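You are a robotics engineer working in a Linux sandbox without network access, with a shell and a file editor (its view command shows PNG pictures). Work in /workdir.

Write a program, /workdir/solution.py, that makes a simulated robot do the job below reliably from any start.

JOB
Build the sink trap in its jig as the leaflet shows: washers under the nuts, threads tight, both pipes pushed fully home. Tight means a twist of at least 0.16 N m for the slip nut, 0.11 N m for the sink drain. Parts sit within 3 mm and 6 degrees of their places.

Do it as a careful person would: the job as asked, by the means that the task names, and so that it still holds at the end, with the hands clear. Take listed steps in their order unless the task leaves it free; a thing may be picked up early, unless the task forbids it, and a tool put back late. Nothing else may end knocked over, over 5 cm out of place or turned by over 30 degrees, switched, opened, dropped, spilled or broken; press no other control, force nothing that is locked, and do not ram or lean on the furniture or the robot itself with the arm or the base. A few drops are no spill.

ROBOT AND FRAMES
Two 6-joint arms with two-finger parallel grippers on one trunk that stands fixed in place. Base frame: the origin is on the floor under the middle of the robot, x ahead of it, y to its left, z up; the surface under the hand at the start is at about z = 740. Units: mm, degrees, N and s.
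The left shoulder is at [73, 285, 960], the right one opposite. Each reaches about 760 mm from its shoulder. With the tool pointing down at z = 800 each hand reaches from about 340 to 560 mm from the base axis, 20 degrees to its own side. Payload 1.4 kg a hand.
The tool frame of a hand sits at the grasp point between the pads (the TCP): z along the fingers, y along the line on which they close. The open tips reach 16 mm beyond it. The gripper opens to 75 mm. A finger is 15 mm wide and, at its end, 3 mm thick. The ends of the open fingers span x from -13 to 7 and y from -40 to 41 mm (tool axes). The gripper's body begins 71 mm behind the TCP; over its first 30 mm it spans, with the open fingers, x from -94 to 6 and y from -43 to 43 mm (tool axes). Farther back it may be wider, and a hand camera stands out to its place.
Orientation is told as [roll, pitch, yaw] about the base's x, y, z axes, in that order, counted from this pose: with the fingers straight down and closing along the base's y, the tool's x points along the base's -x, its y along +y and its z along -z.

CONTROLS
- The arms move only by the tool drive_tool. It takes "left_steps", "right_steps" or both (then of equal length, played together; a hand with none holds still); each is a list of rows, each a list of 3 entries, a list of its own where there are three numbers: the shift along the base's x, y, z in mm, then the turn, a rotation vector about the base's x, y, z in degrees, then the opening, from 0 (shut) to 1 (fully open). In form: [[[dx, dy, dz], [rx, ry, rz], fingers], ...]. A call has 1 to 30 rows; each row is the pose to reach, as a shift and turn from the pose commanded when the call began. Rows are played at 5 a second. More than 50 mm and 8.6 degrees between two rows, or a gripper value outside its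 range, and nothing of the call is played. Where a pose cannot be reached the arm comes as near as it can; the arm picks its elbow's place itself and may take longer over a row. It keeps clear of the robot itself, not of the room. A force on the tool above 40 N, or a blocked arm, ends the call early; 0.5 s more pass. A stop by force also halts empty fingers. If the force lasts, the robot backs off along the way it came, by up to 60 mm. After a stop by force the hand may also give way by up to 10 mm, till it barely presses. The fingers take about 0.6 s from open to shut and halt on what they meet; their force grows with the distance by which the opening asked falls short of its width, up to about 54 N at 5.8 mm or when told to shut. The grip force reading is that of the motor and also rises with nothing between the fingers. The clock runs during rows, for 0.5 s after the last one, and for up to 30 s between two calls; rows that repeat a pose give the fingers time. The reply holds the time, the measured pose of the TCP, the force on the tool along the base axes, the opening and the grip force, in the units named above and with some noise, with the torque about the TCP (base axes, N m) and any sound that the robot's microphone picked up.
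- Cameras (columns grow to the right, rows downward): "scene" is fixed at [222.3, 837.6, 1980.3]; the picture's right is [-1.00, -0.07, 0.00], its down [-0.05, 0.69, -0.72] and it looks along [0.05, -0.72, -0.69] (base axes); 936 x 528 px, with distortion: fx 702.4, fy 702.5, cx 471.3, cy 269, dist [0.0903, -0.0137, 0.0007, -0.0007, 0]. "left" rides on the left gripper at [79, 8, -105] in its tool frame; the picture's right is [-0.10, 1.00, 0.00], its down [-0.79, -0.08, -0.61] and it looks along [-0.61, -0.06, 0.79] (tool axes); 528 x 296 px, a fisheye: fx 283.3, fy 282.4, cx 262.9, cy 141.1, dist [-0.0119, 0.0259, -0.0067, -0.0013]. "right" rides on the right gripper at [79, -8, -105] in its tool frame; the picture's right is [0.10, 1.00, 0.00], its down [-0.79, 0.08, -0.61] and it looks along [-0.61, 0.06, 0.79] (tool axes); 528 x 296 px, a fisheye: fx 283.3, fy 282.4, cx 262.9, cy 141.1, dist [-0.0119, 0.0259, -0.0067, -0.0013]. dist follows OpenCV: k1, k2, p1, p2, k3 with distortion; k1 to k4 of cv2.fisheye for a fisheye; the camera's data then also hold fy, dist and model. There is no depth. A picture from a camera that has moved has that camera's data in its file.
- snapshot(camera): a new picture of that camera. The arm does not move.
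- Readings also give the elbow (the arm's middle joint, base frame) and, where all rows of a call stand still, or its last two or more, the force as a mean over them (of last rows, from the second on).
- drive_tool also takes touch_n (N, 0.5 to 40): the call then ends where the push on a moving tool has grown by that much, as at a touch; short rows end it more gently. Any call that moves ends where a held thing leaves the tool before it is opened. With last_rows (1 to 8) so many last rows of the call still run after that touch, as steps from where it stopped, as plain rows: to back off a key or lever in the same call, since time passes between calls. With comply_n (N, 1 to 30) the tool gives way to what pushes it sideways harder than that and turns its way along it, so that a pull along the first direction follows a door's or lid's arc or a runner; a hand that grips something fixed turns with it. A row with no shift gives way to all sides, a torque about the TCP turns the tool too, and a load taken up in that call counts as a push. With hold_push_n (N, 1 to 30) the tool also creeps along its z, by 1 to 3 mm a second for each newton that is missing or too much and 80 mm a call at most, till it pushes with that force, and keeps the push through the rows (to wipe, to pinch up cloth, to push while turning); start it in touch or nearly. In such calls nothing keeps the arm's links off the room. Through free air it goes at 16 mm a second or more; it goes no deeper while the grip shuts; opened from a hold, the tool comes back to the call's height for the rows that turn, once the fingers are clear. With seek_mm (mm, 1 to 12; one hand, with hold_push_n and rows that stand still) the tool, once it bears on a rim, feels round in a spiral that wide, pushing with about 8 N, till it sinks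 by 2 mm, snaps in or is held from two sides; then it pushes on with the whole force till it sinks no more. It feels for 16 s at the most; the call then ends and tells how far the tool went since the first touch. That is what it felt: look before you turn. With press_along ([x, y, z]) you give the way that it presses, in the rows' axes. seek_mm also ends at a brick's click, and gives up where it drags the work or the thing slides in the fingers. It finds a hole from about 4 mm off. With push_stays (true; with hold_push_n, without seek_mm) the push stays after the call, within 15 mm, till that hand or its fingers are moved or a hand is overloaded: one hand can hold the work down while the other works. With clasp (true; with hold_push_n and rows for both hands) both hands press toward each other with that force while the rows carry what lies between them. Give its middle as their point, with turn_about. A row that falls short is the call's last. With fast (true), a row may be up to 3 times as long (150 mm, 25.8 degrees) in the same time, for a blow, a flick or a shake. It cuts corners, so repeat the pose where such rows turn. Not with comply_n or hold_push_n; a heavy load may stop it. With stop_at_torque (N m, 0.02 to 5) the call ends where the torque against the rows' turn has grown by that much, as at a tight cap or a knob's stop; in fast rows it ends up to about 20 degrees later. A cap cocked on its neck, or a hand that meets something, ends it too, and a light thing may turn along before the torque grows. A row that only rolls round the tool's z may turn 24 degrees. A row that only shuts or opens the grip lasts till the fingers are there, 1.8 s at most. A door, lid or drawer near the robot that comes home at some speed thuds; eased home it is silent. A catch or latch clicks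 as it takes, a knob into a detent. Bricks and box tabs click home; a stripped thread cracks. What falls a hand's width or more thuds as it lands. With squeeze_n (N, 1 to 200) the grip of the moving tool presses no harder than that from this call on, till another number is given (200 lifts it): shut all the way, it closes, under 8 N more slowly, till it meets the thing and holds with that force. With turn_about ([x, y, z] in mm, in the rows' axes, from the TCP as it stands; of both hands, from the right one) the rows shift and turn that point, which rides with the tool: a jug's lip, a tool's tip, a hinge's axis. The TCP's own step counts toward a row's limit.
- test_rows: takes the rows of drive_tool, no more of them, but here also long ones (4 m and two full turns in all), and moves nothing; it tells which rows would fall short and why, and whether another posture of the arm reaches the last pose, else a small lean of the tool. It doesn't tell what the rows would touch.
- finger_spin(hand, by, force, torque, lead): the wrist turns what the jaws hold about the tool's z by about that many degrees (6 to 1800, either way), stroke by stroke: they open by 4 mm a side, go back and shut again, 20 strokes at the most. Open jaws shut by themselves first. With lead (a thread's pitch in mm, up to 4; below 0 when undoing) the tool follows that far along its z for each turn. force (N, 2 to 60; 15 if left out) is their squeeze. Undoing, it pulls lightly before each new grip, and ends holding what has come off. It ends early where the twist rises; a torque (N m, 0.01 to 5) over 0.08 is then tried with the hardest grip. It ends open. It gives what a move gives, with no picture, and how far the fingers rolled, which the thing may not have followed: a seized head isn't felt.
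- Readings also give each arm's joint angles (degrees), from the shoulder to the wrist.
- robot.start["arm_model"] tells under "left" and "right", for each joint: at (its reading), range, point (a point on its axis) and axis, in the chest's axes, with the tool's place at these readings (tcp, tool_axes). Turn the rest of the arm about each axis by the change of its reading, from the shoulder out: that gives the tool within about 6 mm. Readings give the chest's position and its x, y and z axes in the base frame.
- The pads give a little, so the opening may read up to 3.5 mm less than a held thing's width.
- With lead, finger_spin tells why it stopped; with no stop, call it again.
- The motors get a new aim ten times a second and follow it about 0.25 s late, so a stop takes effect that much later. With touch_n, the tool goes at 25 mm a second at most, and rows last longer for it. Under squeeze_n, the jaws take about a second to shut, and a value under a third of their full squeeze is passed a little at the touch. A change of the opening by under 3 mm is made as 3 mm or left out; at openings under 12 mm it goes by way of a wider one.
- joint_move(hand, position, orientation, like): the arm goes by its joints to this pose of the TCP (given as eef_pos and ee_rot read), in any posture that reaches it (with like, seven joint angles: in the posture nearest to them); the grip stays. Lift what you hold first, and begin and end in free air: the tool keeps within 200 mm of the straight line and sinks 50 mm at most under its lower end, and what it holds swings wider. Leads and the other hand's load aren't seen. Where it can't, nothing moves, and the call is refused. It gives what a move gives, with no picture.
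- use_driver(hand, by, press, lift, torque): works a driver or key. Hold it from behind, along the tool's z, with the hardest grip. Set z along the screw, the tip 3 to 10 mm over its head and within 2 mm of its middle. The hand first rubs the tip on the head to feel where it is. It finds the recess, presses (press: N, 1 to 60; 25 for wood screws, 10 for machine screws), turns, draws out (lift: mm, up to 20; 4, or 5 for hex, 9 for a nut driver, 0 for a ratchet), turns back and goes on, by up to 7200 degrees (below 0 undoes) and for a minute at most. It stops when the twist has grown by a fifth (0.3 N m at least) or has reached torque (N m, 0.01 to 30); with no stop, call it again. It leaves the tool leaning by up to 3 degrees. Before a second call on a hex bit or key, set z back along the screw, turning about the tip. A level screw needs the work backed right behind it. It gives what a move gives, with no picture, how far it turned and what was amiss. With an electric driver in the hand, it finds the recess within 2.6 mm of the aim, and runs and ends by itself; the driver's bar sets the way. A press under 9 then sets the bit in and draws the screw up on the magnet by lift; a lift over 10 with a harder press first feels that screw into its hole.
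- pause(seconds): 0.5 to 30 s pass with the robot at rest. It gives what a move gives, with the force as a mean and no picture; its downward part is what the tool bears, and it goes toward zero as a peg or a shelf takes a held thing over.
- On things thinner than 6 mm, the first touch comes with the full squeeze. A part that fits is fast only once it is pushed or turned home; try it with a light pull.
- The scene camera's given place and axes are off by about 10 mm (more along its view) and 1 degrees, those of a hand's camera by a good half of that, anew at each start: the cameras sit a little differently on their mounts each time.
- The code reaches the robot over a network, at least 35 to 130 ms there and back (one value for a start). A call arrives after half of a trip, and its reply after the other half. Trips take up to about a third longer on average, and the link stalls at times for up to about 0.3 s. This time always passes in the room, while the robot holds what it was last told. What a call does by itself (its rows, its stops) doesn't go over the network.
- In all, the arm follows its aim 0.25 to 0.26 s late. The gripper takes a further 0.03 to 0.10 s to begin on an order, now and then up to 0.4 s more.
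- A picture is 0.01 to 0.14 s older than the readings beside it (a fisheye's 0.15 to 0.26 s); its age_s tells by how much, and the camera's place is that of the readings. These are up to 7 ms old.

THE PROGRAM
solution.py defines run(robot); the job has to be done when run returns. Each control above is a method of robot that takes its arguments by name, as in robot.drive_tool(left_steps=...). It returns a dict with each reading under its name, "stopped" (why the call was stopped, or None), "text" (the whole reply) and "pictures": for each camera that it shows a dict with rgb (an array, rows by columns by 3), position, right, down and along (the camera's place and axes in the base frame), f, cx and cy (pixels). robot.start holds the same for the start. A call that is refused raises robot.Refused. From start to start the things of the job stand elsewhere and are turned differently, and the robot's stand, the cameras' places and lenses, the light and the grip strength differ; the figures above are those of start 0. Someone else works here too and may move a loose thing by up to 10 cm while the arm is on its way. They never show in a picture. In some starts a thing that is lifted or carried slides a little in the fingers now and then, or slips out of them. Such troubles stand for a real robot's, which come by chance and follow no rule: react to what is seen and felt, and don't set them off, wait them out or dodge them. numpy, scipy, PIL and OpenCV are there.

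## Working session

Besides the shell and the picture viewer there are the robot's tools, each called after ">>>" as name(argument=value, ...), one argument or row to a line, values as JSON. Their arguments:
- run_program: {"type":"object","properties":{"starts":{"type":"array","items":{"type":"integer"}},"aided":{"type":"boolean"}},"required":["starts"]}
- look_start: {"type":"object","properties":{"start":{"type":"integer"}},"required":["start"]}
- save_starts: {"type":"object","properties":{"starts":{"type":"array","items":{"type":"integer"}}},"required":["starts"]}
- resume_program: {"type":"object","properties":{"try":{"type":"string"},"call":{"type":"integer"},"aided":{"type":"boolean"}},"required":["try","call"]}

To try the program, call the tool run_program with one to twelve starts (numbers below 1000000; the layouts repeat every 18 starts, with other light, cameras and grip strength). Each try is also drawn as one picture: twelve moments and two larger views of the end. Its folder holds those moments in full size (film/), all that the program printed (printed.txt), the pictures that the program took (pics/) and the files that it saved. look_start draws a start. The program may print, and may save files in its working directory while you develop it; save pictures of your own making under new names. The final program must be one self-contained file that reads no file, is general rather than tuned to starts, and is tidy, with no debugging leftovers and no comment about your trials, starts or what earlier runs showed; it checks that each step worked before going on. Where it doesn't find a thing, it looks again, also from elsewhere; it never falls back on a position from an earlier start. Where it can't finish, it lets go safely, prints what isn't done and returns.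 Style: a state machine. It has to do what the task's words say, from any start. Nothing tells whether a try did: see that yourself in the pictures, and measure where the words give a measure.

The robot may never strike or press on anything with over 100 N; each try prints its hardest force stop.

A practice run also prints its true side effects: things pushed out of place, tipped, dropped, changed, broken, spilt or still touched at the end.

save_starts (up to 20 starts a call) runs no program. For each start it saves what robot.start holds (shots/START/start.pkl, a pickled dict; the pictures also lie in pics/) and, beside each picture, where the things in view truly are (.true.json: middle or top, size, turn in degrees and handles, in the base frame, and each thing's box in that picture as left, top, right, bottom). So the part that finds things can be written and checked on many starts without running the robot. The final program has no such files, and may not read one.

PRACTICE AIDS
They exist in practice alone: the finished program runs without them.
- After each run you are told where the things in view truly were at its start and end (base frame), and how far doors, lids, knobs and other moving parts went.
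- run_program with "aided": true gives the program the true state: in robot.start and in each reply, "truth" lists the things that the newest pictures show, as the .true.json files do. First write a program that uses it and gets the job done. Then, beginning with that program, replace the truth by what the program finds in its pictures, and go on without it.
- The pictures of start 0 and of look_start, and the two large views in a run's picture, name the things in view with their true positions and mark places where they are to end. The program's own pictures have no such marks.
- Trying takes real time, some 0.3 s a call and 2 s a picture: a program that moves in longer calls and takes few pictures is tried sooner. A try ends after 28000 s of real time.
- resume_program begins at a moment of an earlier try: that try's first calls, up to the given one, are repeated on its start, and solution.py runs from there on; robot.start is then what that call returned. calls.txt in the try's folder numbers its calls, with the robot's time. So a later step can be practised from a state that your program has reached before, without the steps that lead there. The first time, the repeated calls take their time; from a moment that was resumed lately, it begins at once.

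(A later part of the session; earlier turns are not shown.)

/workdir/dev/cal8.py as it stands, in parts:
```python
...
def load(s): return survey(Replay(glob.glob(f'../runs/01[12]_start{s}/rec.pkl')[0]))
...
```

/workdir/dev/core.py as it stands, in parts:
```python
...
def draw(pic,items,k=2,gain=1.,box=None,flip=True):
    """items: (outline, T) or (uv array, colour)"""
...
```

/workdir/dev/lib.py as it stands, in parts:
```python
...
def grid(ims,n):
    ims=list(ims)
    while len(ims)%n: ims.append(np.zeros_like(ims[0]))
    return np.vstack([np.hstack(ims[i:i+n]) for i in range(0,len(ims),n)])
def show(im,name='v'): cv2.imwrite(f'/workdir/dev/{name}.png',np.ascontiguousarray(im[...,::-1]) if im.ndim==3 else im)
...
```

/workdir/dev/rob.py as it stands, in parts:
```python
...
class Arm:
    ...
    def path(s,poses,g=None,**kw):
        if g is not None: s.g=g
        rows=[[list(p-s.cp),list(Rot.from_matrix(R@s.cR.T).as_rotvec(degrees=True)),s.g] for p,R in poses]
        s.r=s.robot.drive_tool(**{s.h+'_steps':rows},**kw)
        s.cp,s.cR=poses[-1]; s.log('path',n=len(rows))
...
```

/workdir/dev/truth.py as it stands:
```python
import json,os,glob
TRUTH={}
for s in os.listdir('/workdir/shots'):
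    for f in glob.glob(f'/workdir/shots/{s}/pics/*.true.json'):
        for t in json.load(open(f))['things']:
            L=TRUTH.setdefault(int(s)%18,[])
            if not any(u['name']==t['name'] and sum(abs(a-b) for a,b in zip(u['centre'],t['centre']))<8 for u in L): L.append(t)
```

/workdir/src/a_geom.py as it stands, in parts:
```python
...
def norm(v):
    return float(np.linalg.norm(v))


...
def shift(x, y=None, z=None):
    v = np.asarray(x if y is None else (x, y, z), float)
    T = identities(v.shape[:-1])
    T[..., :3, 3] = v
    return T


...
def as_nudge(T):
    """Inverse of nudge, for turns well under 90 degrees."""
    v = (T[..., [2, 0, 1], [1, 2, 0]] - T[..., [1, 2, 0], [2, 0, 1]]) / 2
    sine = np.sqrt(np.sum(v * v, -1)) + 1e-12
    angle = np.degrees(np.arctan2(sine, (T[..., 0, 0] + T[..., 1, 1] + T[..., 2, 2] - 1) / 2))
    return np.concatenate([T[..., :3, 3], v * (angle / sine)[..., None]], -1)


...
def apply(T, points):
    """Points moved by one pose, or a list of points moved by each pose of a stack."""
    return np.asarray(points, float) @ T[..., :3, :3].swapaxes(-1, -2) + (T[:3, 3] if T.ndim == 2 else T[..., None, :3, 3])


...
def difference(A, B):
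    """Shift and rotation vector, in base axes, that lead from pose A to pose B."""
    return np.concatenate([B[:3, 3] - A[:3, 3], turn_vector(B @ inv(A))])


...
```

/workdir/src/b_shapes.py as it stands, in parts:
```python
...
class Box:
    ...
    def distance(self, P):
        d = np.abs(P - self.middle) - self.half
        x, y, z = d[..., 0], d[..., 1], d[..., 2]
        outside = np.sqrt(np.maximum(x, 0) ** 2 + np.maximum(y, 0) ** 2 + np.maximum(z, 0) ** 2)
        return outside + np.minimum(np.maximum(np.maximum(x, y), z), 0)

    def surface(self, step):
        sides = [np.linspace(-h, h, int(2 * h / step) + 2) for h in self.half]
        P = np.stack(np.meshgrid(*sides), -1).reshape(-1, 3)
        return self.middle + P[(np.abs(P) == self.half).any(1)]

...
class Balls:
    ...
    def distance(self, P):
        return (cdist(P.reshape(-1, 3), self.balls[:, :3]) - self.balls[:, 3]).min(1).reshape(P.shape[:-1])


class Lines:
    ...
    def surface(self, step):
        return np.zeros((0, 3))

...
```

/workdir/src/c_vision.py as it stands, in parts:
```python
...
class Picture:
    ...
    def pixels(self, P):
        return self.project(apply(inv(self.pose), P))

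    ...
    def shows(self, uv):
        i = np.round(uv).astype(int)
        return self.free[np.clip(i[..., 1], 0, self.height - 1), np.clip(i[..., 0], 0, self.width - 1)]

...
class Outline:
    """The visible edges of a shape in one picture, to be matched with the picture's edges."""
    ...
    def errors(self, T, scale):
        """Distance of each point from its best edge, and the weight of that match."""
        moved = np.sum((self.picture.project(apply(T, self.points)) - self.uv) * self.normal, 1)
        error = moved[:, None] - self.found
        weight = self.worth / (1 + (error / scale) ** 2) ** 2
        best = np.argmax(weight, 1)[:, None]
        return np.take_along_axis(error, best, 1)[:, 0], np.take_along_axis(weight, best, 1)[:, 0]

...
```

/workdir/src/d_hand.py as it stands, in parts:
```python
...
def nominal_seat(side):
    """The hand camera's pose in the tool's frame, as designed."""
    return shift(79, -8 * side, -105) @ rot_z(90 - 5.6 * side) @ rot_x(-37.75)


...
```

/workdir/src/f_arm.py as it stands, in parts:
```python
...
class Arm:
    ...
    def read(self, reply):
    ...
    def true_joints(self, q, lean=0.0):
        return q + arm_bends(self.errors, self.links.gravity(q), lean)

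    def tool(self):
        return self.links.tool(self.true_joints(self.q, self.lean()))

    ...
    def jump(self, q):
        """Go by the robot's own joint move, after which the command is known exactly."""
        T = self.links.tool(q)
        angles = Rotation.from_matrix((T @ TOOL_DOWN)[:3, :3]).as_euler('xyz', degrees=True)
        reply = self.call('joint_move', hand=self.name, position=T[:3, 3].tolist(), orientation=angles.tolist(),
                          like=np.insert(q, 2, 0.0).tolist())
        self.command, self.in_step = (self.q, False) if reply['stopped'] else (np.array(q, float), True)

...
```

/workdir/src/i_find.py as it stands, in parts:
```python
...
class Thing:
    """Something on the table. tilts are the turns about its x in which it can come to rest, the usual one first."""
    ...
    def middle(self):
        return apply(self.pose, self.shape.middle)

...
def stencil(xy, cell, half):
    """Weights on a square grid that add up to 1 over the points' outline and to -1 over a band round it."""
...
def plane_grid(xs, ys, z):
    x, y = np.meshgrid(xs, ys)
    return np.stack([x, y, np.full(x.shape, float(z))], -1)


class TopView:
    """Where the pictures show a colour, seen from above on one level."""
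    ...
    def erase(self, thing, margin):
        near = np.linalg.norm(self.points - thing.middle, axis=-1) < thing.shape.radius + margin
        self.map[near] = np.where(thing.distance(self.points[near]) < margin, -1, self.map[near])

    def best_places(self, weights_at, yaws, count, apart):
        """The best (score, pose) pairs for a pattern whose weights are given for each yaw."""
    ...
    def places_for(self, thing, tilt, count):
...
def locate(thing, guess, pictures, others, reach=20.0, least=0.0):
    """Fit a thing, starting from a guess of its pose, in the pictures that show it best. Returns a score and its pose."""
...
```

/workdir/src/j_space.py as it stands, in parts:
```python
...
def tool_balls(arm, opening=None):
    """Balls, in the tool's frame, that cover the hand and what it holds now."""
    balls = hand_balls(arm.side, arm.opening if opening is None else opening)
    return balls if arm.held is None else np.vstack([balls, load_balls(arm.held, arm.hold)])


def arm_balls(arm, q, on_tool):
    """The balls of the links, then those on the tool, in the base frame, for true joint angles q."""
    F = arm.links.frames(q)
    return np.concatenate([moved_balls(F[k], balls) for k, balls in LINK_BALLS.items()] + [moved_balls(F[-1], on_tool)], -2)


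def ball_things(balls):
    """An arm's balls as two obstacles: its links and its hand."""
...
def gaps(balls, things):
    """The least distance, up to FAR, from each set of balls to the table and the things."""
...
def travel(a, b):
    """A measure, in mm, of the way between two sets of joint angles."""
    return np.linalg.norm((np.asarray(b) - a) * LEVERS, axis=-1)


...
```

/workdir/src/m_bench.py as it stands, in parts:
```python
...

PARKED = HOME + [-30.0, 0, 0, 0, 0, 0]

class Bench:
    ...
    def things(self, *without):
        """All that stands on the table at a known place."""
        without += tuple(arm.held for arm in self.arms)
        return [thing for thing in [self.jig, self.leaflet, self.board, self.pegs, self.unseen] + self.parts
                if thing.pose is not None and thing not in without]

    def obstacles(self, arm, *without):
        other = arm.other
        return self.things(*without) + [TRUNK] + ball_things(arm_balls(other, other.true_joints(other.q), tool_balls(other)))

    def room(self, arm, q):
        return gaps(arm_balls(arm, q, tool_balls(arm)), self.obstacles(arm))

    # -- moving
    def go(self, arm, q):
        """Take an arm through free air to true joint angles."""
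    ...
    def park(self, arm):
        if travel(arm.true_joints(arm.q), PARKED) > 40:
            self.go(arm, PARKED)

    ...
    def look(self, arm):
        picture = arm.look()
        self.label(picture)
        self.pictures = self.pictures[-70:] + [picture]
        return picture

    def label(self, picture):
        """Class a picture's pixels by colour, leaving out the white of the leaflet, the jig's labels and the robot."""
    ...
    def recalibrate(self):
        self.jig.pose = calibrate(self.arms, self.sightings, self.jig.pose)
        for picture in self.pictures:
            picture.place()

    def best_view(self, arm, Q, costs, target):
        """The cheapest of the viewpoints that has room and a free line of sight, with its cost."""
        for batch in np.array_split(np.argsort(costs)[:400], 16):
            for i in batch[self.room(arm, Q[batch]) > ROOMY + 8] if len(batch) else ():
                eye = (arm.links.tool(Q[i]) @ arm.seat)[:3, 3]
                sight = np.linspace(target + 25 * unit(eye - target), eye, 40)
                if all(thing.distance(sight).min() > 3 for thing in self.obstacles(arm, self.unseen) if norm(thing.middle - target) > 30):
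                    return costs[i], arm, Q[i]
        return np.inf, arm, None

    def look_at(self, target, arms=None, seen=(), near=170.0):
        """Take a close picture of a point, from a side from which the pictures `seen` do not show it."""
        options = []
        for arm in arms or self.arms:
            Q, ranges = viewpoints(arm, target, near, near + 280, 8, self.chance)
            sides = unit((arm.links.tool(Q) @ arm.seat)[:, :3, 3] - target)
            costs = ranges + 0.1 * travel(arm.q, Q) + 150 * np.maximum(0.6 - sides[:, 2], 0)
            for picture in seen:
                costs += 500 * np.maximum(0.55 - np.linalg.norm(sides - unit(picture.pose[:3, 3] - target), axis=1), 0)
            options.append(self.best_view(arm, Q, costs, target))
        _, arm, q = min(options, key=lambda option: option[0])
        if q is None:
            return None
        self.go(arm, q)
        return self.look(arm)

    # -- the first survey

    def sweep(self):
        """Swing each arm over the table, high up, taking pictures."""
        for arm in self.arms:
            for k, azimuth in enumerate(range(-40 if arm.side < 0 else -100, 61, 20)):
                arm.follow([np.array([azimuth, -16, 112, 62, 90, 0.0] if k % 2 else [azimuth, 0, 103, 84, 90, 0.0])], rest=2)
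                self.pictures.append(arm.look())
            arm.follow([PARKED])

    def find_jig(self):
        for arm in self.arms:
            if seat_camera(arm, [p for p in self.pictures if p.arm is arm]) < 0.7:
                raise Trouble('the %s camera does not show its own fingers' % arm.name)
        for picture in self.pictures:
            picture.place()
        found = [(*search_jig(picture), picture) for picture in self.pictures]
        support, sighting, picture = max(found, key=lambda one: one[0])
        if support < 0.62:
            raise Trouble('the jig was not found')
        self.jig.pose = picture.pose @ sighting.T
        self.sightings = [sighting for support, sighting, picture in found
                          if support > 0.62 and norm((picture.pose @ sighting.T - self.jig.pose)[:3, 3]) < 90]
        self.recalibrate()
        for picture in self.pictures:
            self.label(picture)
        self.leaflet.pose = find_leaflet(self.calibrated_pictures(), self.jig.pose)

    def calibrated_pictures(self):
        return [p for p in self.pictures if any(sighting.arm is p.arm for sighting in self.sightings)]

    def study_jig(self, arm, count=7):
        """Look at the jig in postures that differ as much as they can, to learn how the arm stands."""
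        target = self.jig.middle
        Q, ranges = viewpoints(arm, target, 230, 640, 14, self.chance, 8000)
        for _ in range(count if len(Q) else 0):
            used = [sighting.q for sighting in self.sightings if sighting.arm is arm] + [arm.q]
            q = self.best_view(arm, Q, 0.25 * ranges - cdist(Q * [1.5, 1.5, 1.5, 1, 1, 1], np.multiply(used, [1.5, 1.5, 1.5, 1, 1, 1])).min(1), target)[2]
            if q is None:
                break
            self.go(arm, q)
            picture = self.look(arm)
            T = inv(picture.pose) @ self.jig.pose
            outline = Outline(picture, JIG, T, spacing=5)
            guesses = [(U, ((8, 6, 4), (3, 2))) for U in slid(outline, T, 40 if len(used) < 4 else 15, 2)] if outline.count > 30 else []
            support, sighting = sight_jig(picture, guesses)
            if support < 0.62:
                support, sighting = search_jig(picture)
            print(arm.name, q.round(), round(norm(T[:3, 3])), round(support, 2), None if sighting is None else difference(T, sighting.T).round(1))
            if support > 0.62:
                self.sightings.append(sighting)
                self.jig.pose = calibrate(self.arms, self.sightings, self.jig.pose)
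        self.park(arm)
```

>>> run_program(
  starts=[0,11],
)

```text
start 0: the program ran to its end; ended at 116 s after 65 calls; force stops 0; side effects: none; picture: runs/013_start0/film.png
truly, at the start (base frame, mm): trap bend middle [417.0, -285.0, 760.0], turned -140.0 degrees; slip washer middle [204.0, -555.0, 767.0], turned -137.0 degrees; slip washer middle [153.0, -603.0, 767.0], turned -137.0 degrees; wall flange middle [635.0, -175.0, 748.0], turned -111.0 degrees; tailpiece gasket middle [102.0, -651.0, 767.0], turned -137.0 degrees; drain strainer middle [144.0, -486.0, 757.0], turned 79.0 degrees; slip nut middle [355.0, -113.0, 750.0], turned 49.0 degrees; slip nut middle [630.0, -320.0, 750.0], turned 127.0 degrees; chrome tailpiece middle [344.0, -588.0, 756.0], turned 3.0 degrees; wall arm middle [-11.0, -764.0, 756.0], turned -47.0 degrees; sink drain middle [493.0, -31.0, 759.0], turned 52.0 degrees; peg board middle [174.0, -632.0, 757.0], turned -137.0 degrees
truly, at the end (base frame, mm): trap bend middle [417.0, -285.0, 760.0], turned -140.0 degrees; slip washer middle [204.0, -555.0, 767.0], turned -137.0 degrees; slip washer middle [153.0, -603.0, 767.0], turned -137.0 degrees; wall flange middle [635.0, -175.0, 748.0], turned -111.0 degrees; tailpiece gasket middle [102.0, -651.0, 767.0], turned -137.0 degrees; drain strainer middle [144.0, -486.0, 757.0], turned 79.0 degrees; slip nut middle [355.0, -113.0, 750.0], turned 49.0 degrees; slip nut middle [630.0, -320.0, 750.0], turned 127.0 degrees; chrome tailpiece middle [344.0, -588.0, 756.0], turned 3.0 degrees; wall arm middle [-11.0, -764.0, 756.0], turned -47.0 degrees; sink drain middle [493.0, -31.0, 759.0], turned 52.0 degrees; peg board middle [174.0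, -632.0, 757.0], turned -137.0 degrees; trap leaflet middle [584.0, -668.0, 873.0], turned -126.0 degrees
True 5.944140675
left [73. 71. 27. 38. 98.  6.] 300 0.92 [ 35.2 -25.3 -13.    5.1   0.7   0.3]
left [ 83.  -9. 121.  24. 104.  19.] 632 0.76 [-1.9  8.2  8.9 -0.8 -0.  -0.1]
left [ 60.  38.  76.  22.  77. -54.] 441 0.8 [-6.1 -0.7  0.5  0.2 -0.2 -0. ]
left [72. 45. 66. 27. 92. 37.] 398 0.88 [-2.5  0.1 -1.3 -0.   0.2 -0.2]
left [ 62.  67.  31.  41.  73. -57.] 358 0.91 [ 1.6 -1.7  1.2  0.2 -0.2  0.1]
left [ 73.  62.  43.  33.  98. -16.] 345 0.8 [ 4.2  6.9  1.6 -0.5  0.6 -0.3]
left [68. 60. 41. 39. 85. 26.] 359 0.91 [ 0.2 -2.6 -0.8  0.3  0.1 -0.3]
right [ -9.  -3. 133.  44. 119. 113.] 276 0.95 [-0.2  0.7 -0.2 -0.3 -0.2  0.1]
right [ -77.    2.  132.   49.   48. -111.] 310 0.95 [-1.8 -0.8 -3.6  1.2  0.  -0.7]
right [-40.  45.  72.  84.  87.  33.] 260 0.95 [-1.3 -1.7  1.   0.3 -0.9  0.2]
right [-44. -28. 154.  23.  76. -57.] 280 0.96 [ 0.3 -0.7 -2.7  0.6  0.2 -0.2]
right [-21.  25.  99.  65.  98. -78.] 267 0.95 [ 1.4 -1.8 -1.   0.4  0.2  0.4]
right [-29. -35. 156.  28.  97.  55.] 293 0.94 [-0.8 -0.4 -0.6  0.1 -0.3 -0.2]
right [-42.  19. 106.  59.  87.  69.] 257 0.87 [-1.   0.9 -0.7 -0.1 -0.4  0. ]
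8.82768322

start 11: the program ran to its end; ended at 114 s after 64 calls; force stops 0; side effects: none; picture: runs/013_start11/film.png
truly, at the start (base frame, mm): trap bend middle [531.0, 85.0, 760.0], turned -101.0 degrees; slip washer middle [371.0, -303.0, 767.0], turned -91.0 degrees; slip washer middle [369.0, -373.0, 767.0], turned -91.0 degrees; wall flange middle [409.0, 251.0, 748.0], turned -153.0 degrees; tailpiece gasket middle [368.0, -443.0, 767.0], turned -91.0 degrees; drain strainer middle [448.0, -424.0, 771.0], turned -55.0 degrees; slip nut middle [347.0, 16.0, 750.0], turned -165.0 degrees; slip nut middle [710.0, 82.0, 750.0], turned 173.0 degrees; chrome tailpiece middle [482.0, -127.0, 768.0], turned -39.0 degrees; wall arm middle [504.0, -594.0, 756.0], turned 13.0 degrees; sink drain middle [541.0, 382.0, 759.0], turned 150.0 degrees; peg board middle [404.0, -379.0, 757.0], turned -91.0 degrees
truly, at the end (base frame, mm): trap bend middle [531.0, 85.0, 760.0], turned -101.0 degrees; slip washer middle [371.0, -303.0, 767.0], turned -91.0 degrees; slip washer middle [369.0, -373.0, 767.0], turned -91.0 degrees; tailpiece gasket middle [368.0, -443.0, 767.0], turned -91.0 degrees; drain strainer middle [448.0, -424.0, 771.0], turned -55.0 degrees; slip nut middle [347.0, 16.0, 750.0], turned -165.0 degrees; slip nut middle [710.0, 82.0, 750.0], turned 173.0 degrees; chrome tailpiece middle [482.0, -127.0, 768.0], turned -39.0 degrees; wall arm middle [504.0, -594.0, 756.0], turned 13.0 degrees; sink drain middle [541.0, 382.0, 759.0], turned 150.0 degrees; peg board middle [404.0, -379.0, 757.0], turned -91.0 degrees
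True 7.333848688
left [ 54.  67.  29.  63. 113.  35.] 275 0.84 [ 14.5 -12.9  -5.1   3.4   0.3   1.7]
left [  18.   61.   36.   72.   50. -101.] 380 0.86 [18.4  5.9 -4.8  0.1 -0.2  1.7]
left [ 64.  25.  98.  24. 119.  78.] 386 0.81 [-19.8  15.1  -2.9  -0.7  -1.   -3.5]
left [ 37.  37.  84.  26.  75. -55.] 307 0.78 [-2.3  2.8 -2.4  0.1 -0.5 -0.7]
left [ 43.  60.  39.  57.  85. -30.] 278 0.83 [-4.9 -4.  -5.3  1.1 -0.6 -0.8]
left [ 51.  19. 117.   1. 101.  -1.] 358 0.76 [-1.9 -2.3 -1.6  0.  -0.1 -0.5]
left [ 50.  43.  74.  32. 102.   7.] 291 0.87 [ 0.7  3.1 -0.6 -0.1  0.  -0.2]
right [17. 54. 42. 83. 91. 78.] 292 0.86 [-0.6  0.2 -3.4  0.7 -0.4 -0.1]
right [ 21.  54.  45.  81.  89. -67.] 273 0.79 [ 0.1  0.3  0.7 -0.   0.6 -0.3]
right [ 46.  24. 103.  40. 130. 106.] 319 0.83 [ 2.3 -1.4 -3.7  0.6 -0.2  0.6]
right [ -3.  23. 104.  38.  56. -92.] 304 0.8 [ 0.6 -0.6 -0.   0.   0.6  0.5]
right [ 24.  40.  74.  54. 100.  21.] 256 0.79 [ 0.3 -1.7 -1.3  0.3  0.2  0.1]
right [ 31. -10. 147.   2. 105.  54.] 343 0.77 [ 1.1 -0.7 -0.6  0.3  0.   0.6]
right [ 14. -11. 148.  -0.  84. -45.] 340 0.79 [ 2.3 -1.9 -1.   0.1  0.6  0.3]
10.310679313
```

```bash
cd /workdir; df -h . | tail -1; du -sh runs; python - <<'E'
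s=open('src/m_bench.py').read()
a=s.index("    # -- the first survey"); b=s.index("    def find_jig")
s=s[:a]+'''    def sweep(self, look):
        """Swing each arm over the table, high up, taking pictures."""
        for arm in self.arms:
            self.park(arm.other)
            for k, azimuth in enumerate(range(-40 if arm.side < 0 else -100, 61, 20)):
                q = np.array([azimuth, -16, 112, 62, 90, 0.0] if k % 2 else [azimuth, 0, 103, 84, 90, 0.0])
                if self.room(arm, q) > ROOMY + 5:
                    self.go(arm, q)
                    look(arm)

    # -- the jig and the arms' calibration

'''+s[b:]
s=s.replace('''        self.go(arm, q)
        return self.look(arm)
''','''        self.park(arm.other)
        self.go(arm, q)
        return self.look(arm)
''')
s=s.replace('''        if travel(arm.true_joints(arm.q), PARKED) > 40:''','''        if arm.held is None and travel(arm.true_joints(arm.q), PARKED) > 60:''')
s=s.replace('''            options.append(self.best_view(arm, Q, costs, target))''','''            options.append(self.best_view(arm, Q, costs, target))''')
s=s.replace('''    def obstacles(self, arm, *without):
        other = arm.other
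        return self.things(*without) + [TRUNK] + ball_things(arm_balls(other, other.true_joints(other.q), tool_balls(other)))

    def room(self, arm, q):
        return gaps(arm_balls(arm, q, tool_balls(arm)), self.obstacles(arm))
''','''    def obstacles(self, arm, *without, as_parked=False):
        """What an arm has to keep clear of; as_parked takes the other arm to be out of the way if its hand is empty."""
        other = arm.other
        q = PARKED if as_parked and other.held is None else other.true_joints(other.q)
        return self.things(*without) + [TRUNK] + ball_things(arm_balls(other, q, tool_balls(other)))

    def room(self, arm, q, as_parked=False):
        return gaps(arm_balls(arm, q, tool_balls(arm)), self.obstacles(arm, as_parked=as_parked))
''')
s=s.replace("self.room(arm, Q[batch]) >","self.room(arm, Q[batch], True) >").replace("for thing in self.obstacles(arm, self.unseen) if","for thing in self.things(self.unseen) if")
s=s.replace('''        target = self.jig.middle
''','''        self.park(arm.other)
        target = self.jig.middle
''').replace('''        self.park(arm)
''','') 
s=s.replace('''            print(arm.name, q.round(), round(norm(T[:3, 3])), round(support, 2), None if sighting is None else difference(T, sighting.T).round(1))
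''','')
s+='''
    # -- the parts

    def level_under(self, point):
        """The height of the table, the jig's plate or the board under a point."""
        for thing, height in ((self.jig, 10.1), (self.board, 14.0)):
            if thing.pose is not None and thing.distance(np.array([[point[0], point[1], TABLE_Z + 5]]))[0] < 0:
                return height
        return 0.0

    def top_view(self, pictures, colour):
        view = TopView(pictures, colour, self.jig.pose, {NEUTRAL: 16, WOOD: 14}.get(colour, 20), 330)
        for thing in self.things(self.unseen, self.jig, self.board, self.pegs):
            view.erase(thing, 8)
        return view

    def identify(self, wanted, pictures, any_way_up=False):
        """Set the poses of those wanted things, all of one colour, that the pictures show."""
        view, others, found = self.top_view(pictures, wanted[0].colour), self.things(self.unseen, self.pegs, self.leaflet), []
        for thing in {thing.shape: thing for thing in wanted}.values():
            for tilt in thing.tilts if any_way_up or not thing.is_round else thing.tilts[:1]:
                for guess in view.places_for(thing, tilt, 2 if thing.shape.radius > 60 else 4 + len(wanted)):
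                    point = apply(guess, thing.shape.middle)
                    on_peg = thing.colour in (BLUE, RED) and self.level_under(point) > 12
                    guess = shift(0, 0, self.level_under(point) + 8 * on_peg) @ guess
                    found.append((*locate(thing, guess, pictures, others, least=0.15), thing.shape))
        self.found = found
        for score, pose, shape in sorted(found, key=lambda one: -one[0]):
            thing = next((thing for thing in wanted if thing.shape is shape and thing.pose is None), None)
            skin = apply(pose, shape.surface(8.0))
            if thing and score > 0.55 and all(np.mean(part.distance(skin) < 6) < 0.25 for part in self.parts if part in self.things()):
                thing.pose = pose

    def look_closer(self, pictures, times):
        """Take close pictures of whatever the pictures show that is not accounted for. Returns them."""
        view, taken = self.top_view(pictures, NEUTRAL), []
        disc = stencil(plane_grid(*[np.arange(-17, 18)] * 2, 0).reshape(-1, 3)[:, :2] * 0.9, view.CELL, 12)
        spots = [T[:3, 3] + 18 * UP for score, T in view.best_places(lambda yaw: disc, [0], 12, 42) if score > 0.22]
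        for spot in sorted(spots, key=lambda spot: -spot[1]):
            near = [p for p in taken if norm(p.pose[:3, 3] - spot) < 260 and p.shows(p.pixels(spot + 25 * BALL_POINTS)).all()]
            for _ in range(times - len(near)):
                picture = self.look_at(spot, seen=near)
                if picture is not None:
                    near.append(picture)
                    taken.append(picture)
        return taken
'''
s=s.replace("PARKED = ","BALL_POINTS = np.vstack([np.eye(3), -np.eye(3)])\nPARKED = ")
open('src/m_bench.py','w').write(s)
E
cat > dev/ck.py <<'E'
from core import *
import io,sys,core
SH={k:v for k,v in globals().items() if isinstance(v,Shape)}
class P(pickle.Pickler):
    def persistent_id(s,o):
        if o is s.robot: return 'robot'
        if isinstance(o,Shape): return next((k for k,v in SH.items() if v is o),None)
class U(pickle.Unpickler):
    def persistent_load(s,k): return s.robot if k=='robot' else SH[k]
def save(o,robot,name):
    with open(name,'wb') as f: p=P(f); p.robot=robot; p.dump(o)
def restore(name,robot=None):
    with open(name,'rb') as f: u=U(f); u.robot=robot; return u.load()
def mk():
    return [Thing('trap bend',BEND,tilts=(87,-87),is_round=False),Thing('wall arm',WALL_ARM,tilts=(-90,90),is_round=False),Thing('slip washer',WASHER,BLUE),Thing('slip washer',WASHER,BLUE),Thing('tailpiece gasket',GASKET,RED),Thing('chrome tailpiece',TAILPIECE,tilts=(90,0)),Thing('slip nut',NUT),Thing('slip nut',NUT),Thing('sink drain',DRAIN),Thing('wall flange',FLANGE),Thing('drain strainer',STRAINER)]
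E
cat > solution.py <<'E'
import sys; sys.path.insert(0,'/workdir/dev')
from ck import *
def run(robot):
    b=Bench(robot); t=time.process_time(); b.parts=mk()
    for a in sorted(b.arms,key=lambda a:abs(a.tool()[1,3])): a.jump(PARKED)
    b.sweep(lambda a:b.pictures.append(a.look())); b.find_jig()
    for a in b.arms: b.study_jig(a)
    b.recalibrate()
    for p in b.pictures: b.label(p)
    P=b.calibrated_pictures(); b.identify([b.board],P); b.pegs.pose=b.board.pose
    b.identify(b.parts[:2],P); b.identify(b.parts[2:4],P); b.identify(b.parts[4:5],P)
    n=len(b.look_closer(P,2))
    print(b.leaflet.pose is not None,len(b.sightings),[int(p.pose is not None) for p in [b.board]+b.parts],n,round(time.process_time()-t))
    save(b,robot,'bench.pkl')
E
```

```text
/dev/vda        252G  2.1G   80G   3% /
500M	runs
```

>>> run_program(
  starts=[7,9,11,15,17,2],
)

```text
start 7: the program ran to its end; ended at 185 s after 109 calls; force stops 0; side effects: none; picture: runs/014_start7/film.png
truly, at the start (base frame, mm): trap bend middle [442.0, 244.0, 760.0], turned -107.0 degrees; slip washer middle [464.0, -101.0, 767.0], turned -91.0 degrees; slip washer middle [463.0, -171.0, 767.0], turned -91.0 degrees; wall flange middle [434.0, 539.0, 748.0], turned 73.0 degrees; tailpiece gasket middle [462.0, -241.0, 767.0], turned -91.0 degrees; drain strainer middle [585.0, -36.0, 762.0], turned 41.0 degrees; slip nut middle [418.0, 102.0, 750.0], turned 33.0 degrees; slip nut middle [612.0, 270.0, 750.0], turned 45.0 degrees; chrome tailpiece middle [658.0, -102.0, 756.0], turned 16.0 degrees; wall arm middle [552.0, -378.0, 756.0], turned -7.0 degrees; sink drain middle [703.0, 486.0, 759.0], turned 118.0 degrees; peg board middle [498.0, -177.0, 757.0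], turned -91.0 degrees
truly, at the end (base frame, mm): trap bend middle [442.0, 244.0, 760.0], turned -107.0 degrees; slip washer middle [464.0, -101.0, 767.0], turned -91.0 degrees; slip washer middle [463.0, -171.0, 767.0], turned -91.0 degrees; wall flange middle [434.0, 539.0, 748.0], turned 73.0 degrees; tailpiece gasket middle [462.0, -241.0, 767.0], turned -91.0 degrees; drain strainer middle [585.0, -36.0, 762.0], turned 41.0 degrees; slip nut middle [612.0, 270.0, 750.0], turned 45.0 degrees; chrome tailpiece middle [658.0, -102.0, 756.0], turned 16.0 degrees; wall arm middle [552.0, -378.0, 756.0], turned -7.0 degrees; sink drain middle [703.0, 486.0, 759.0], turned 118.0 degrees; peg board middle [498.0, -177.0, 757.0], turned -91.0 degrees
True 21 [1, 1, 1, 1, 1, 1, 0, 0, 0, 0, 0, 0] 22 16

start 9: the program ran to its end; ended at 180 s after 103 calls; force stops 0; side effects: none; picture: runs/014_start9/film.png
truly, at the start (base frame, mm): trap bend middle [459.0, -20.0, 760.0], turned -92.0 degrees; slip washer middle [468.0, -390.0, 767.0], turned -99.0 degrees; slip washer middle [457.0, -460.0, 767.0], turned -99.0 degrees; wall flange middle [482.0, 249.0, 748.0], turned 103.0 degrees; tailpiece gasket middle [446.0, -529.0, 767.0], turned -99.0 degrees; drain strainer middle [427.0, -301.0, 757.0], turned 78.0 degrees; slip nut middle [663.0, 40.0, 750.0], turned 142.0 degrees; slip nut middle [582.0, 127.0, 750.0], turned 66.0 degrees; chrome tailpiece middle [452.0, -199.0, 768.0], turned -3.0 degrees; wall arm middle [477.0, -684.0, 756.0], turned -15.0 degrees; sink drain middle [750.0, 72.0, 759.0], turned -91.0 degrees; peg board middle [491.0, -470.0, 757.0], turned -99.0 degrees
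truly, at the end (base frame, mm): trap bend middle [459.0, -20.0, 760.0], turned -92.0 degrees; slip washer middle [468.0, -390.0, 767.0], turned -99.0 degrees; slip washer middle [457.0, -460.0, 767.0], turned -99.0 degrees; wall flange middle [482.0, 249.0, 748.0], turned 103.0 degrees; tailpiece gasket middle [446.0, -529.0, 767.0], turned -99.0 degrees; drain strainer middle [427.0, -301.0, 757.0], turned 78.0 degrees; slip nut middle [663.0, 40.0, 750.0], turned 142.0 degrees; slip nut middle [582.0, 127.0, 750.0], turned 66.0 degrees; chrome tailpiece middle [452.0, -199.0, 768.0], turned -3.0 degrees; wall arm middle [477.0, -684.0, 756.0], turned -15.0 degrees; sink drain middle [750.0, 72.0, 759.0], turned -91.0 degrees; peg board middle [491.0, -470.0, 757.0], turned -99.0 degrees; trap leaflet middle [779.0, -250.0, 873.0], turned -84.0 degrees
True 21 [1, 1, 1, 1, 1, 1, 0, 0, 0, 0, 0, 0] 19 15

start 11: the program ran to its end; ended at 196 s after 103 calls; force stops 0; side effects: none; picture: runs/014_start11/film.png
truly, at the start (base frame, mm): trap bend middle [531.0, 85.0, 760.0], turned -101.0 degrees; slip washer middle [371.0, -303.0, 767.0], turned -91.0 degrees; slip washer middle [369.0, -373.0, 767.0], turned -91.0 degrees; wall flange middle [409.0, 251.0, 748.0], turned -153.0 degrees; tailpiece gasket middle [368.0, -443.0, 767.0], turned -91.0 degrees; drain strainer middle [448.0, -424.0, 771.0], turned -55.0 degrees; slip nut middle [347.0, 16.0, 750.0], turned -165.0 degrees; slip nut middle [710.0, 82.0, 750.0], turned 173.0 degrees; chrome tailpiece middle [482.0, -127.0, 768.0], turned -39.0 degrees; wall arm middle [504.0, -594.0, 756.0], turned 13.0 degrees; sink drain middle [541.0, 382.0, 759.0], turned 150.0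 degrees; peg board middle [404.0, -379.0, 757.0], turned -91.0 degrees
truly, at the end (base frame, mm): trap bend middle [531.0, 85.0, 760.0], turned -101.0 degrees; slip washer middle [371.0, -303.0, 767.0], turned -91.0 degrees; slip washer middle [369.0, -373.0, 767.0], turned -91.0 degrees; wall flange middle [409.0, 251.0, 748.0], turned -153.0 degrees; tailpiece gasket middle [368.0, -443.0, 767.0], turned -91.0 degrees; drain strainer middle [448.0, -424.0, 771.0], turned -55.0 degrees; slip nut middle [347.0, 16.0, 750.0], turned -165.0 degrees; slip nut middle [710.0, 82.0, 750.0], turned 173.0 degrees; chrome tailpiece middle [482.0, -127.0, 768.0], turned -39.0 degrees; wall arm middle [504.0, -594.0, 756.0], turned 13.0 degrees; sink drain middle [541.0, 382.0, 759.0], turned 150.0 degrees; peg board middle [404.0, -379.0, 757.0], turned -91.0 degrees; fittings board middle [365.0, -1025.0, 754.0], turned -90.0 degrees
True 19 [0, 1, 1, 0, 0, 1, 0, 0, 0, 0, 0, 0] 18 17

start 15: the program ran to its end; ended at 194 s after 101 calls; force stops 0; side effects: none; picture: runs/014_start15/film.png
truly, at the start (base frame, mm): trap bend middle [545.0, 175.0, 760.0], turned -67.0 degrees; slip washer middle [402.0, -175.0, 767.0], turned -105.0 degrees; slip washer middle [384.0, -242.0, 767.0], turned -105.0 degrees; wall flange middle [564.0, 393.0, 748.0], turned -105.0 degrees; tailpiece gasket middle [366.0, -310.0, 767.0], turned -105.0 degrees; drain strainer middle [600.0, -94.0, 757.0], turned 84.0 degrees; slip nut middle [407.0, 310.0, 750.0], turned 63.0 degrees; slip nut middle [615.0, -26.0, 750.0], turned 13.0 degrees; chrome tailpiece middle [431.0, -49.0, 764.0], turned 177.0 degrees; wall arm middle [457.0, -468.0, 756.0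], turned 9.0 degrees; sink drain middle [312.0, 318.0, 759.0], turned -100.0 degrees; peg board middle [416.0, -256.0, 757.0], turned -105.0 degrees
truly, at the end (base frame, mm): trap bend middle [545.0, 175.0, 760.0], turned -67.0 degrees; slip washer middle [402.0, -175.0, 767.0], turned -105.0 degrees; slip washer middle [384.0, -242.0, 767.0], turned -105.0 degrees; wall flange middle [564.0, 393.0, 748.0], turned -105.0 degrees; tailpiece gasket middle [366.0, -310.0, 767.0], turned -105.0 degrees; drain strainer middle [600.0, -94.0, 757.0], turned 84.0 degrees; slip nut middle [407.0, 310.0, 750.0], turned 63.0 degrees; slip nut middle [615.0, -26.0, 750.0], turned 13.0 degrees; chrome tailpiece middle [431.0, -49.0, 764.0], turned 177.0 degrees; wall arm middle [457.0, -468.0, 756.0], turned 9.0 degrees; sink drain middle [312.0, 318.0, 759.0], turned -100.0 degrees; peg board middle [416.0, -256.0, 757.0], turned -105.0 degrees
True 20 [1, 1, 1, 1, 1, 1, 0, 0, 0, 0, 0, 0] 18 15

start 17: the program ran to its end; ended at 194 s after 107 calls; force stops 0; side effects: none; picture: runs/014_start17/film.png
truly, at the start (base frame, mm): trap bend middle [573.0, -357.0, 760.0], turned -98.0 degrees; slip washer middle [267.0, -548.0, 767.0], turned -138.0 degrees; slip washer middle [215.0, -594.0, 767.0], turned -138.0 degrees; wall flange middle [677.0, -135.0, 748.0], turned -152.0 degrees; tailpiece gasket middle [163.0, -641.0, 767.0], turned -138.0 degrees; drain strainer middle [98.0, -529.0, 757.0], turned 170.0 degrees; slip nut middle [711.0, -230.0, 750.0], turned 153.0 degrees; slip nut middle [669.0, 9.0, 750.0], turned 152.0 degrees; chrome tailpiece middle [394.0, -599.0, 756.0], turned -37.0 degrees; wall arm middle [165.0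, -841.0, 756.0], turned -61.0 degrees; sink drain middle [474.0, -12.0, 759.0], turned -29.0 degrees; peg board middle [234.0, -624.0, 757.0], turned -138.0 degrees
truly, at the end (base frame, mm): trap bend middle [573.0, -357.0, 760.0], turned -98.0 degrees; slip washer middle [267.0, -548.0, 767.0], turned -138.0 degrees; slip washer middle [215.0, -594.0, 767.0], turned -138.0 degrees; wall flange middle [677.0, -135.0, 748.0], turned -152.0 degrees; tailpiece gasket middle [163.0, -641.0, 767.0], turned -138.0 degrees; drain strainer middle [98.0, -529.0, 757.0], turned 170.0 degrees; slip nut middle [711.0, -230.0, 750.0], turned 153.0 degrees; slip nut middle [669.0, 9.0, 750.0], turned 152.0 degrees; chrome tailpiece middle [394.0, -599.0, 756.0], turned -37.0 degrees; wall arm middle [165.0, -841.0, 756.0], turned -61.0 degrees; sink drain middle [474.0, -12.0, 759.0], turned -29.0 degrees; peg board middle [234.0, -624.0, 757.0], turned -138.0 degrees
True 20 [1, 1, 1, 1, 1, 1, 0, 0, 0, 0, 0, 0] 19 15

start 2: the program ran to its end; ended at 166 s after 97 calls; force stops 0; side effects: none; picture: runs/014_start2/film.png
truly, at the start (base frame, mm): trap bend middle [585.0, 273.0, 760.0], turned -93.0 degrees; slip washer middle [383.0, -86.0, 767.0], turned -103.0 degrees; slip washer middle [367.0, -154.0, 767.0], turned -103.0 degrees; wall flange middle [596.0, 476.0, 748.0], turned -172.0 degrees; tailpiece gasket middle [351.0, -222.0, 767.0], turned -103.0 degrees; drain strainer middle [622.0, 54.0, 757.0], turned 138.0 degrees; slip nut middle [485.0, 388.0, 750.0], turned -85.0 degrees; slip nut middle [417.0, 575.0, 750.0], turned -92.0 degrees; chrome tailpiece middle [421.0, -256.0, 770.0], turned 168.0 degrees; wall arm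 middle [493.0, -395.0, 756.0], turned -5.0 degrees; sink drain middle [724.0, 393.0, 759.0], turned 127.0 degrees; peg board middle [400.0, -167.0, 757.0], turned -103.0 degrees
truly, at the end (base frame, mm): trap bend middle [585.0, 273.0, 760.0], turned -93.0 degrees; slip washer middle [383.0, -86.0, 767.0], turned -103.0 degrees; slip washer middle [367.0, -154.0, 767.0], turned -103.0 degrees; wall flange middle [596.0, 476.0, 748.0], turned -172.0 degrees; tailpiece gasket middle [351.0, -222.0, 767.0], turned -103.0 degrees; drain strainer middle [622.0, 54.0, 757.0], turned 138.0 degrees; slip nut middle [485.0, 388.0, 750.0], turned -85.0 degrees; slip nut middle [417.0, 575.0, 750.0], turned -92.0 degrees; chrome tailpiece middle [421.0, -256.0, 770.0], turned 168.0 degrees; wall arm middle [493.0, -395.0, 756.0], turned -5.0 degrees; sink drain middle [724.0, 393.0, 759.0], turned 127.0 degrees; peg board middle [400.0, -167.0, 757.0], turned -103.0 degrees
True 21 [1, 1, 1, 1, 1, 1, 0, 0, 0, 0, 0, 0] 16 15
```

```bash
cd /workdir/dev; cat > find1.py <<'E'
from ck import *
from truth import *
for s in map(int,sys.argv[1:]):
    b=restore(glob.glob(f'../runs/01[4-9]_start{s}/bench.pkl')[-1]); t=time.time(); P=b.calibrated_pictures(); L=[]
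    import core; ol=core.locate
    def loc(th,*a,**k):
        loc.last=(0,0,0); r=ol(th,*a,**k); L.append((r[0],r[1],th,loc.last)); return r
    core.locate=loc
    b.pegs.pose=None
    for th in [b.board]+b.parts: th.pose=None
    b.identify([b.board],P); b.pegs.pose=b.board.pose; print(s,'board %.2f %.2f'%max(L,key=lambda l:l[0])[3][:2])
    b.identify(b.parts[:2],P); b.identify(b.parts[2:4],P); b.identify(b.parts[4:5],P); b.identify(b.parts[5:],P); core.locate=ol
    # truth frame -> own frame
    A=np.array([(u['centre'][:2],p.middle[:2]) for p in b.parts[:1]+b.parts[4:5] for u in TRUTH[s] if u['name']==p.name and p.pose is not None],float); M=cv2.estimateAffinePartial2D(A[:,0].copy(),A[:,1].copy())[0]
    for u in TRUTH[s]:
        if u['name'] in('peg board','wall arm','trap bend') or u['name'] not in [p.name for p in b.parts]: continue
        c=M@np.append(u['centre'][:2],1); R=sorted([l for l in L if norm(apply(l[1],l[2].shape.middle)[:2]-c)<35],key=lambda l:-l[0]); seen=set(); o=[]
        for l in R:
            if l[2].name not in seen and l[0]>.3: seen.add(l[2].name); o.append('%s %.2f+%.2f z%+d'%(l[2].name.split()[-1][:3],*l[3][:2],apply(l[1],l[2].shape.middle)[2]-u['centre'][2]))
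        ok=any(p.name==u['name'] and p.pose is not None and norm(p.middle[:2]-c)<25 for p in b.parts)
        print('  ',u['name'].split()[-1][:3],'ok' if ok else 'BAD',' | '.join(o[:3]))
    print('  time',round(time.time()-t))
E
python find1.py 7 9 11 > a.txt & python find1.py 15 17 2 > b.txt; wait; cat a.txt b.txt
```

```text
7 board 0.60 0.67
   was ok was 0.72+0.74 z+0
   was ok was 0.67+0.82 z+0
   fla ok fla 0.69+0.57 z+3 | nut 0.47+0.61 z-4 | str 0.35+0.41 z+15
   gas ok gas 0.74+0.90 z-2
   str BAD str 0.36+0.32 z+9
   nut ok nut 0.49+0.77 z+3 | fla 0.66+0.49 z+2 | dra 0.37+0.39 z+0
   nut ok nut 0.54+0.72 z+1 | fla 0.60+0.55 z+2 | dra 0.43+0.42 z-14
   tai ok tai 0.61+0.73 z-5 | str 0.38+0.26 z+2
   dra ok dra 0.54+0.88 z+1 | fla 0.34+0.52 z+4 | nut 0.37+0.37 z+5
  time 10
9 board 0.59 0.72
   was ok was 0.71+0.81 z+0
   was ok was 0.59+0.86 z-1
   fla BAD fla 0.53+0.48 z+3 | nut 0.43+0.50 z+0 | dra 0.38+0.40 z-8
   gas ok gas 0.71+0.86 z+0
   str ok str 0.55+0.86 z-2 | nut 0.30+0.47 z-9 | fla 0.31+0.40 z+0
   nut ok nut 0.54+0.86 z+0 | fla 0.49+0.53 z-3 | dra 0.46+0.43 z-15
   nut ok nut 0.53+0.74 z+0 | fla 0.51+0.50 z-2 | dra 0.51+0.47 z-16
   tai ok tai 0.40+0.73 z+0 | str 0.35+0.39 z+3
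   dra ok dra 0.50+0.80 z-3 | nut 0.47+0.47 z+7 | fla 0.39+0.45 z+8
  time 9
11 board 0.29 0.48
   was BAD was 0.35+0.44 z-16
   was BAD was 0.25+0.56 z-10
   fla ok fla 0.57+0.64 z-3 | nut 0.56+0.53 z+0 | dra 0.43+0.50 z-17
   gas ok gas 0.52+0.68 z+0
   str ok str 0.58+0.79 z+0
   nut BAD fla 0.65+0.45 z+0 | nut 0.41+0.58 z+0 | dra 0.52+0.43 z-14
   nut ok nut 0.54+0.85 z+2 | fla 0.46+0.48 z+0 | dra 0.45+0.36 z-10
   tai BAD 
   dra ok dra 0.49+0.86 z+3 | str 0.25+0.39 z+10
  time 9
15 board 0.59 0.67
   was ok was 0.71+0.93 z-1
   was ok was 0.67+0.84 z+0
   fla ok fla 0.58+0.77 z-2 | nut 0.49+0.67 z-1 | was 0.13+0.61 z+2
   gas ok gas 0.75+0.90 z+0
   str ok str 0.74+0.85 z+0 | nut 0.26+0.50 z-9 | was 0.17+0.51 z-5
   nut ok nut 0.66+0.78 z+1 | fla 0.61+0.59 z+0 | dra 0.51+0.47 z-13
   nut ok nut 0.67+0.88 z+2 | fla 0.62+0.55 z-2 | dra 0.53+0.30 z-10
   tai BAD tai 0.51+0.43 z+6 | str 0.37+0.30 z+2
   dra ok dra 0.31+0.87 z+1 | fla 0.22+0.38 z+8
  time 10
17 board 0.53 0.68
   was ok was 0.61+0.77 z+3
   was ok was 0.67+0.81 z+1
   fla ok fla 0.51+0.66 z-6 | nut 0.43+0.67 z-7
   gas ok gas 0.74+0.90 z+0
   str ok str 0.64+0.91 z-4 | nut 0.17+0.46 z-14
   nut ok nut 0.46+0.82 z-3 | fla 0.46+0.54 z-2 | dra 0.46+0.32 z-8
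   nut ok nut 0.68+0.83 z-1 | fla 0.53+0.51 z-2 | dra 0.51+0.36 z-15
   tai ok tai 0.59+0.76 z-2 | str 0.38+0.42 z+0
   dra ok dra 0.60+0.90 z-1 | fla 0.54+0.50 z+18 | nut 0.40+0.33 z+14
  time 9
2 board 0.51 0.60
   was ok was 0.67+0.84 z+0
   was ok was 0.65+0.82 z+1
   fla ok fla 0.61+0.77 z-2 | nut 0.48+0.51 z+0 | dra 0.40+0.44 z-17
   gas ok gas 0.76+0.83 z+1
   str ok str 0.70+0.79 z+0 | was 0.18+0.47 z-4
   nut ok fla 0.65+0.53 z-1 | nut 0.44+0.70 z+1 | dra 0.58+0.36 z-16
   nut ok nut 0.38+0.88 z+3 | dra 0.42+0.53 z-8 | fla 0.42+0.49 z+2
   tai ok tai 0.50+0.85 z+0
   dra ok dra 0.57+0.85 z-2 | fla 0.50+0.55 z+15 | str 0.32+0.39 z+6
  time 10
```

```bash
cd /workdir/dev; cat > v1.py <<'E'
from ck import *
PAL=np.array([(0,90,0),(255,255,255),(230,170,40),(110,50,20),(0,60,255),(255,0,0),(60,60,60)],np.uint8)
b=restore('../runs/014_start11/bench.pkl')
for a in b.arms: print(a.errors.round(2), as_nudge(inv(nominal_seat(a.side))@a.seat))
print(b.jig.pose[:3,3])
for s in b.sightings:
    a=s.arm; cam=a.links.tool(a.true_joints(s.q,s.lean))@a.seat; m=as_nudge(inv(cam@s.T)@b.jig.pose); print(a.name[0],m.round(1),round(norm(s.weights@m),1),end=' ; ')
ims=[]
for p in (b.pictures[11],b.pictures[-2],b.pictures[-9]):
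    it=[(Outline(p,t.shape,inv(p.pose)@t.pose),inv(p.pose)@t.pose) for t in b.things(b.unseen,b.pegs,b.leaflet)]
    ims+=[draw(p,it,1),PAL[p.kind][::-1,::-1]]
show(grid(ims,2))
E
python v1.py
```

```text
[ 2.43 -0.22 -0.37 -5.85  1.34 -0.44  0.   -0.07  0.11  0.54  0.05  0.   -0.02  0.03 -0.05  0.06  0.    0.08] [ 5.44 -0.9  -2.35 -0.32  0.61  0.23]
[-1.39 -0.06  0.05 -0.94  2.22 -2.32  0.    0.02  0.03  0.27 -0.4   0.    0.01  0.03 -0.03  0.   -0.    0.1 ] [-5.3  -0.68  1.53  0.03  0.09  0.25]
[ 518.14 -144.02  739.91]
l [ 3.3 -2.   4.6 -0.4 -0.6  0.4] 4.1 ; r [-0.9  0.7  2.7  0.1 -0.  -1. ] 3.2 ; r [-0.9  0.5  0.6  0.1  0.1 -0.5] 2.1 ; r [ 1.5  0.6  0.4  0.2 -0.4 -0.8] 2.0 ; r [ 0.8 -0.6 -0.3  0.1 -0.6 -0.2] 1.8 ; r [ 1.   0.4  0.8  0.4 -0.6 -0.2] 1.9 ; l [ 2.2  1.5  1.1  0.2 -0.2 -0.1] 3.5 ; l [ -5.1 -13.9  -4.8  -0.6  -0.2   0.2] 21.7 ; l [-1.4  0.3 -1.6  0.   0.7  0. ] 4.0 ; l [-2.1 -0.5 -3.4  0.   0.2  0.3] 5.7 ; l [ 1.1  0.9  1.   0.  -0.3 -0.1] 2.0 ; l [14.  11.7 17.9  1.8 -2.5 -0.3] 32.4 ; r [-0.7  1.7  0.2  0.6 -0.1  0.1] 3.1 ; r [-0.5 -0.1  0.2  0.2  0.1 -0.4] 2.8 ; r [ 1.7 -0.1 -0.2  0.1 -0.5  0.2] 3.5 ; r [-0.2  0.5  1.   0.4  0.2 -0.3] 2.6 ; r [ 0.4  0.2 -0.4 -0.  -0.2  0.1] 1.3 ; r [ 0.6  0.2 -0.3  0.2 -0.4  0.2] 2.6 ; r [-0.8  0.5  1.   0.3 -0.  -0.2] 1.9 ; 
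```

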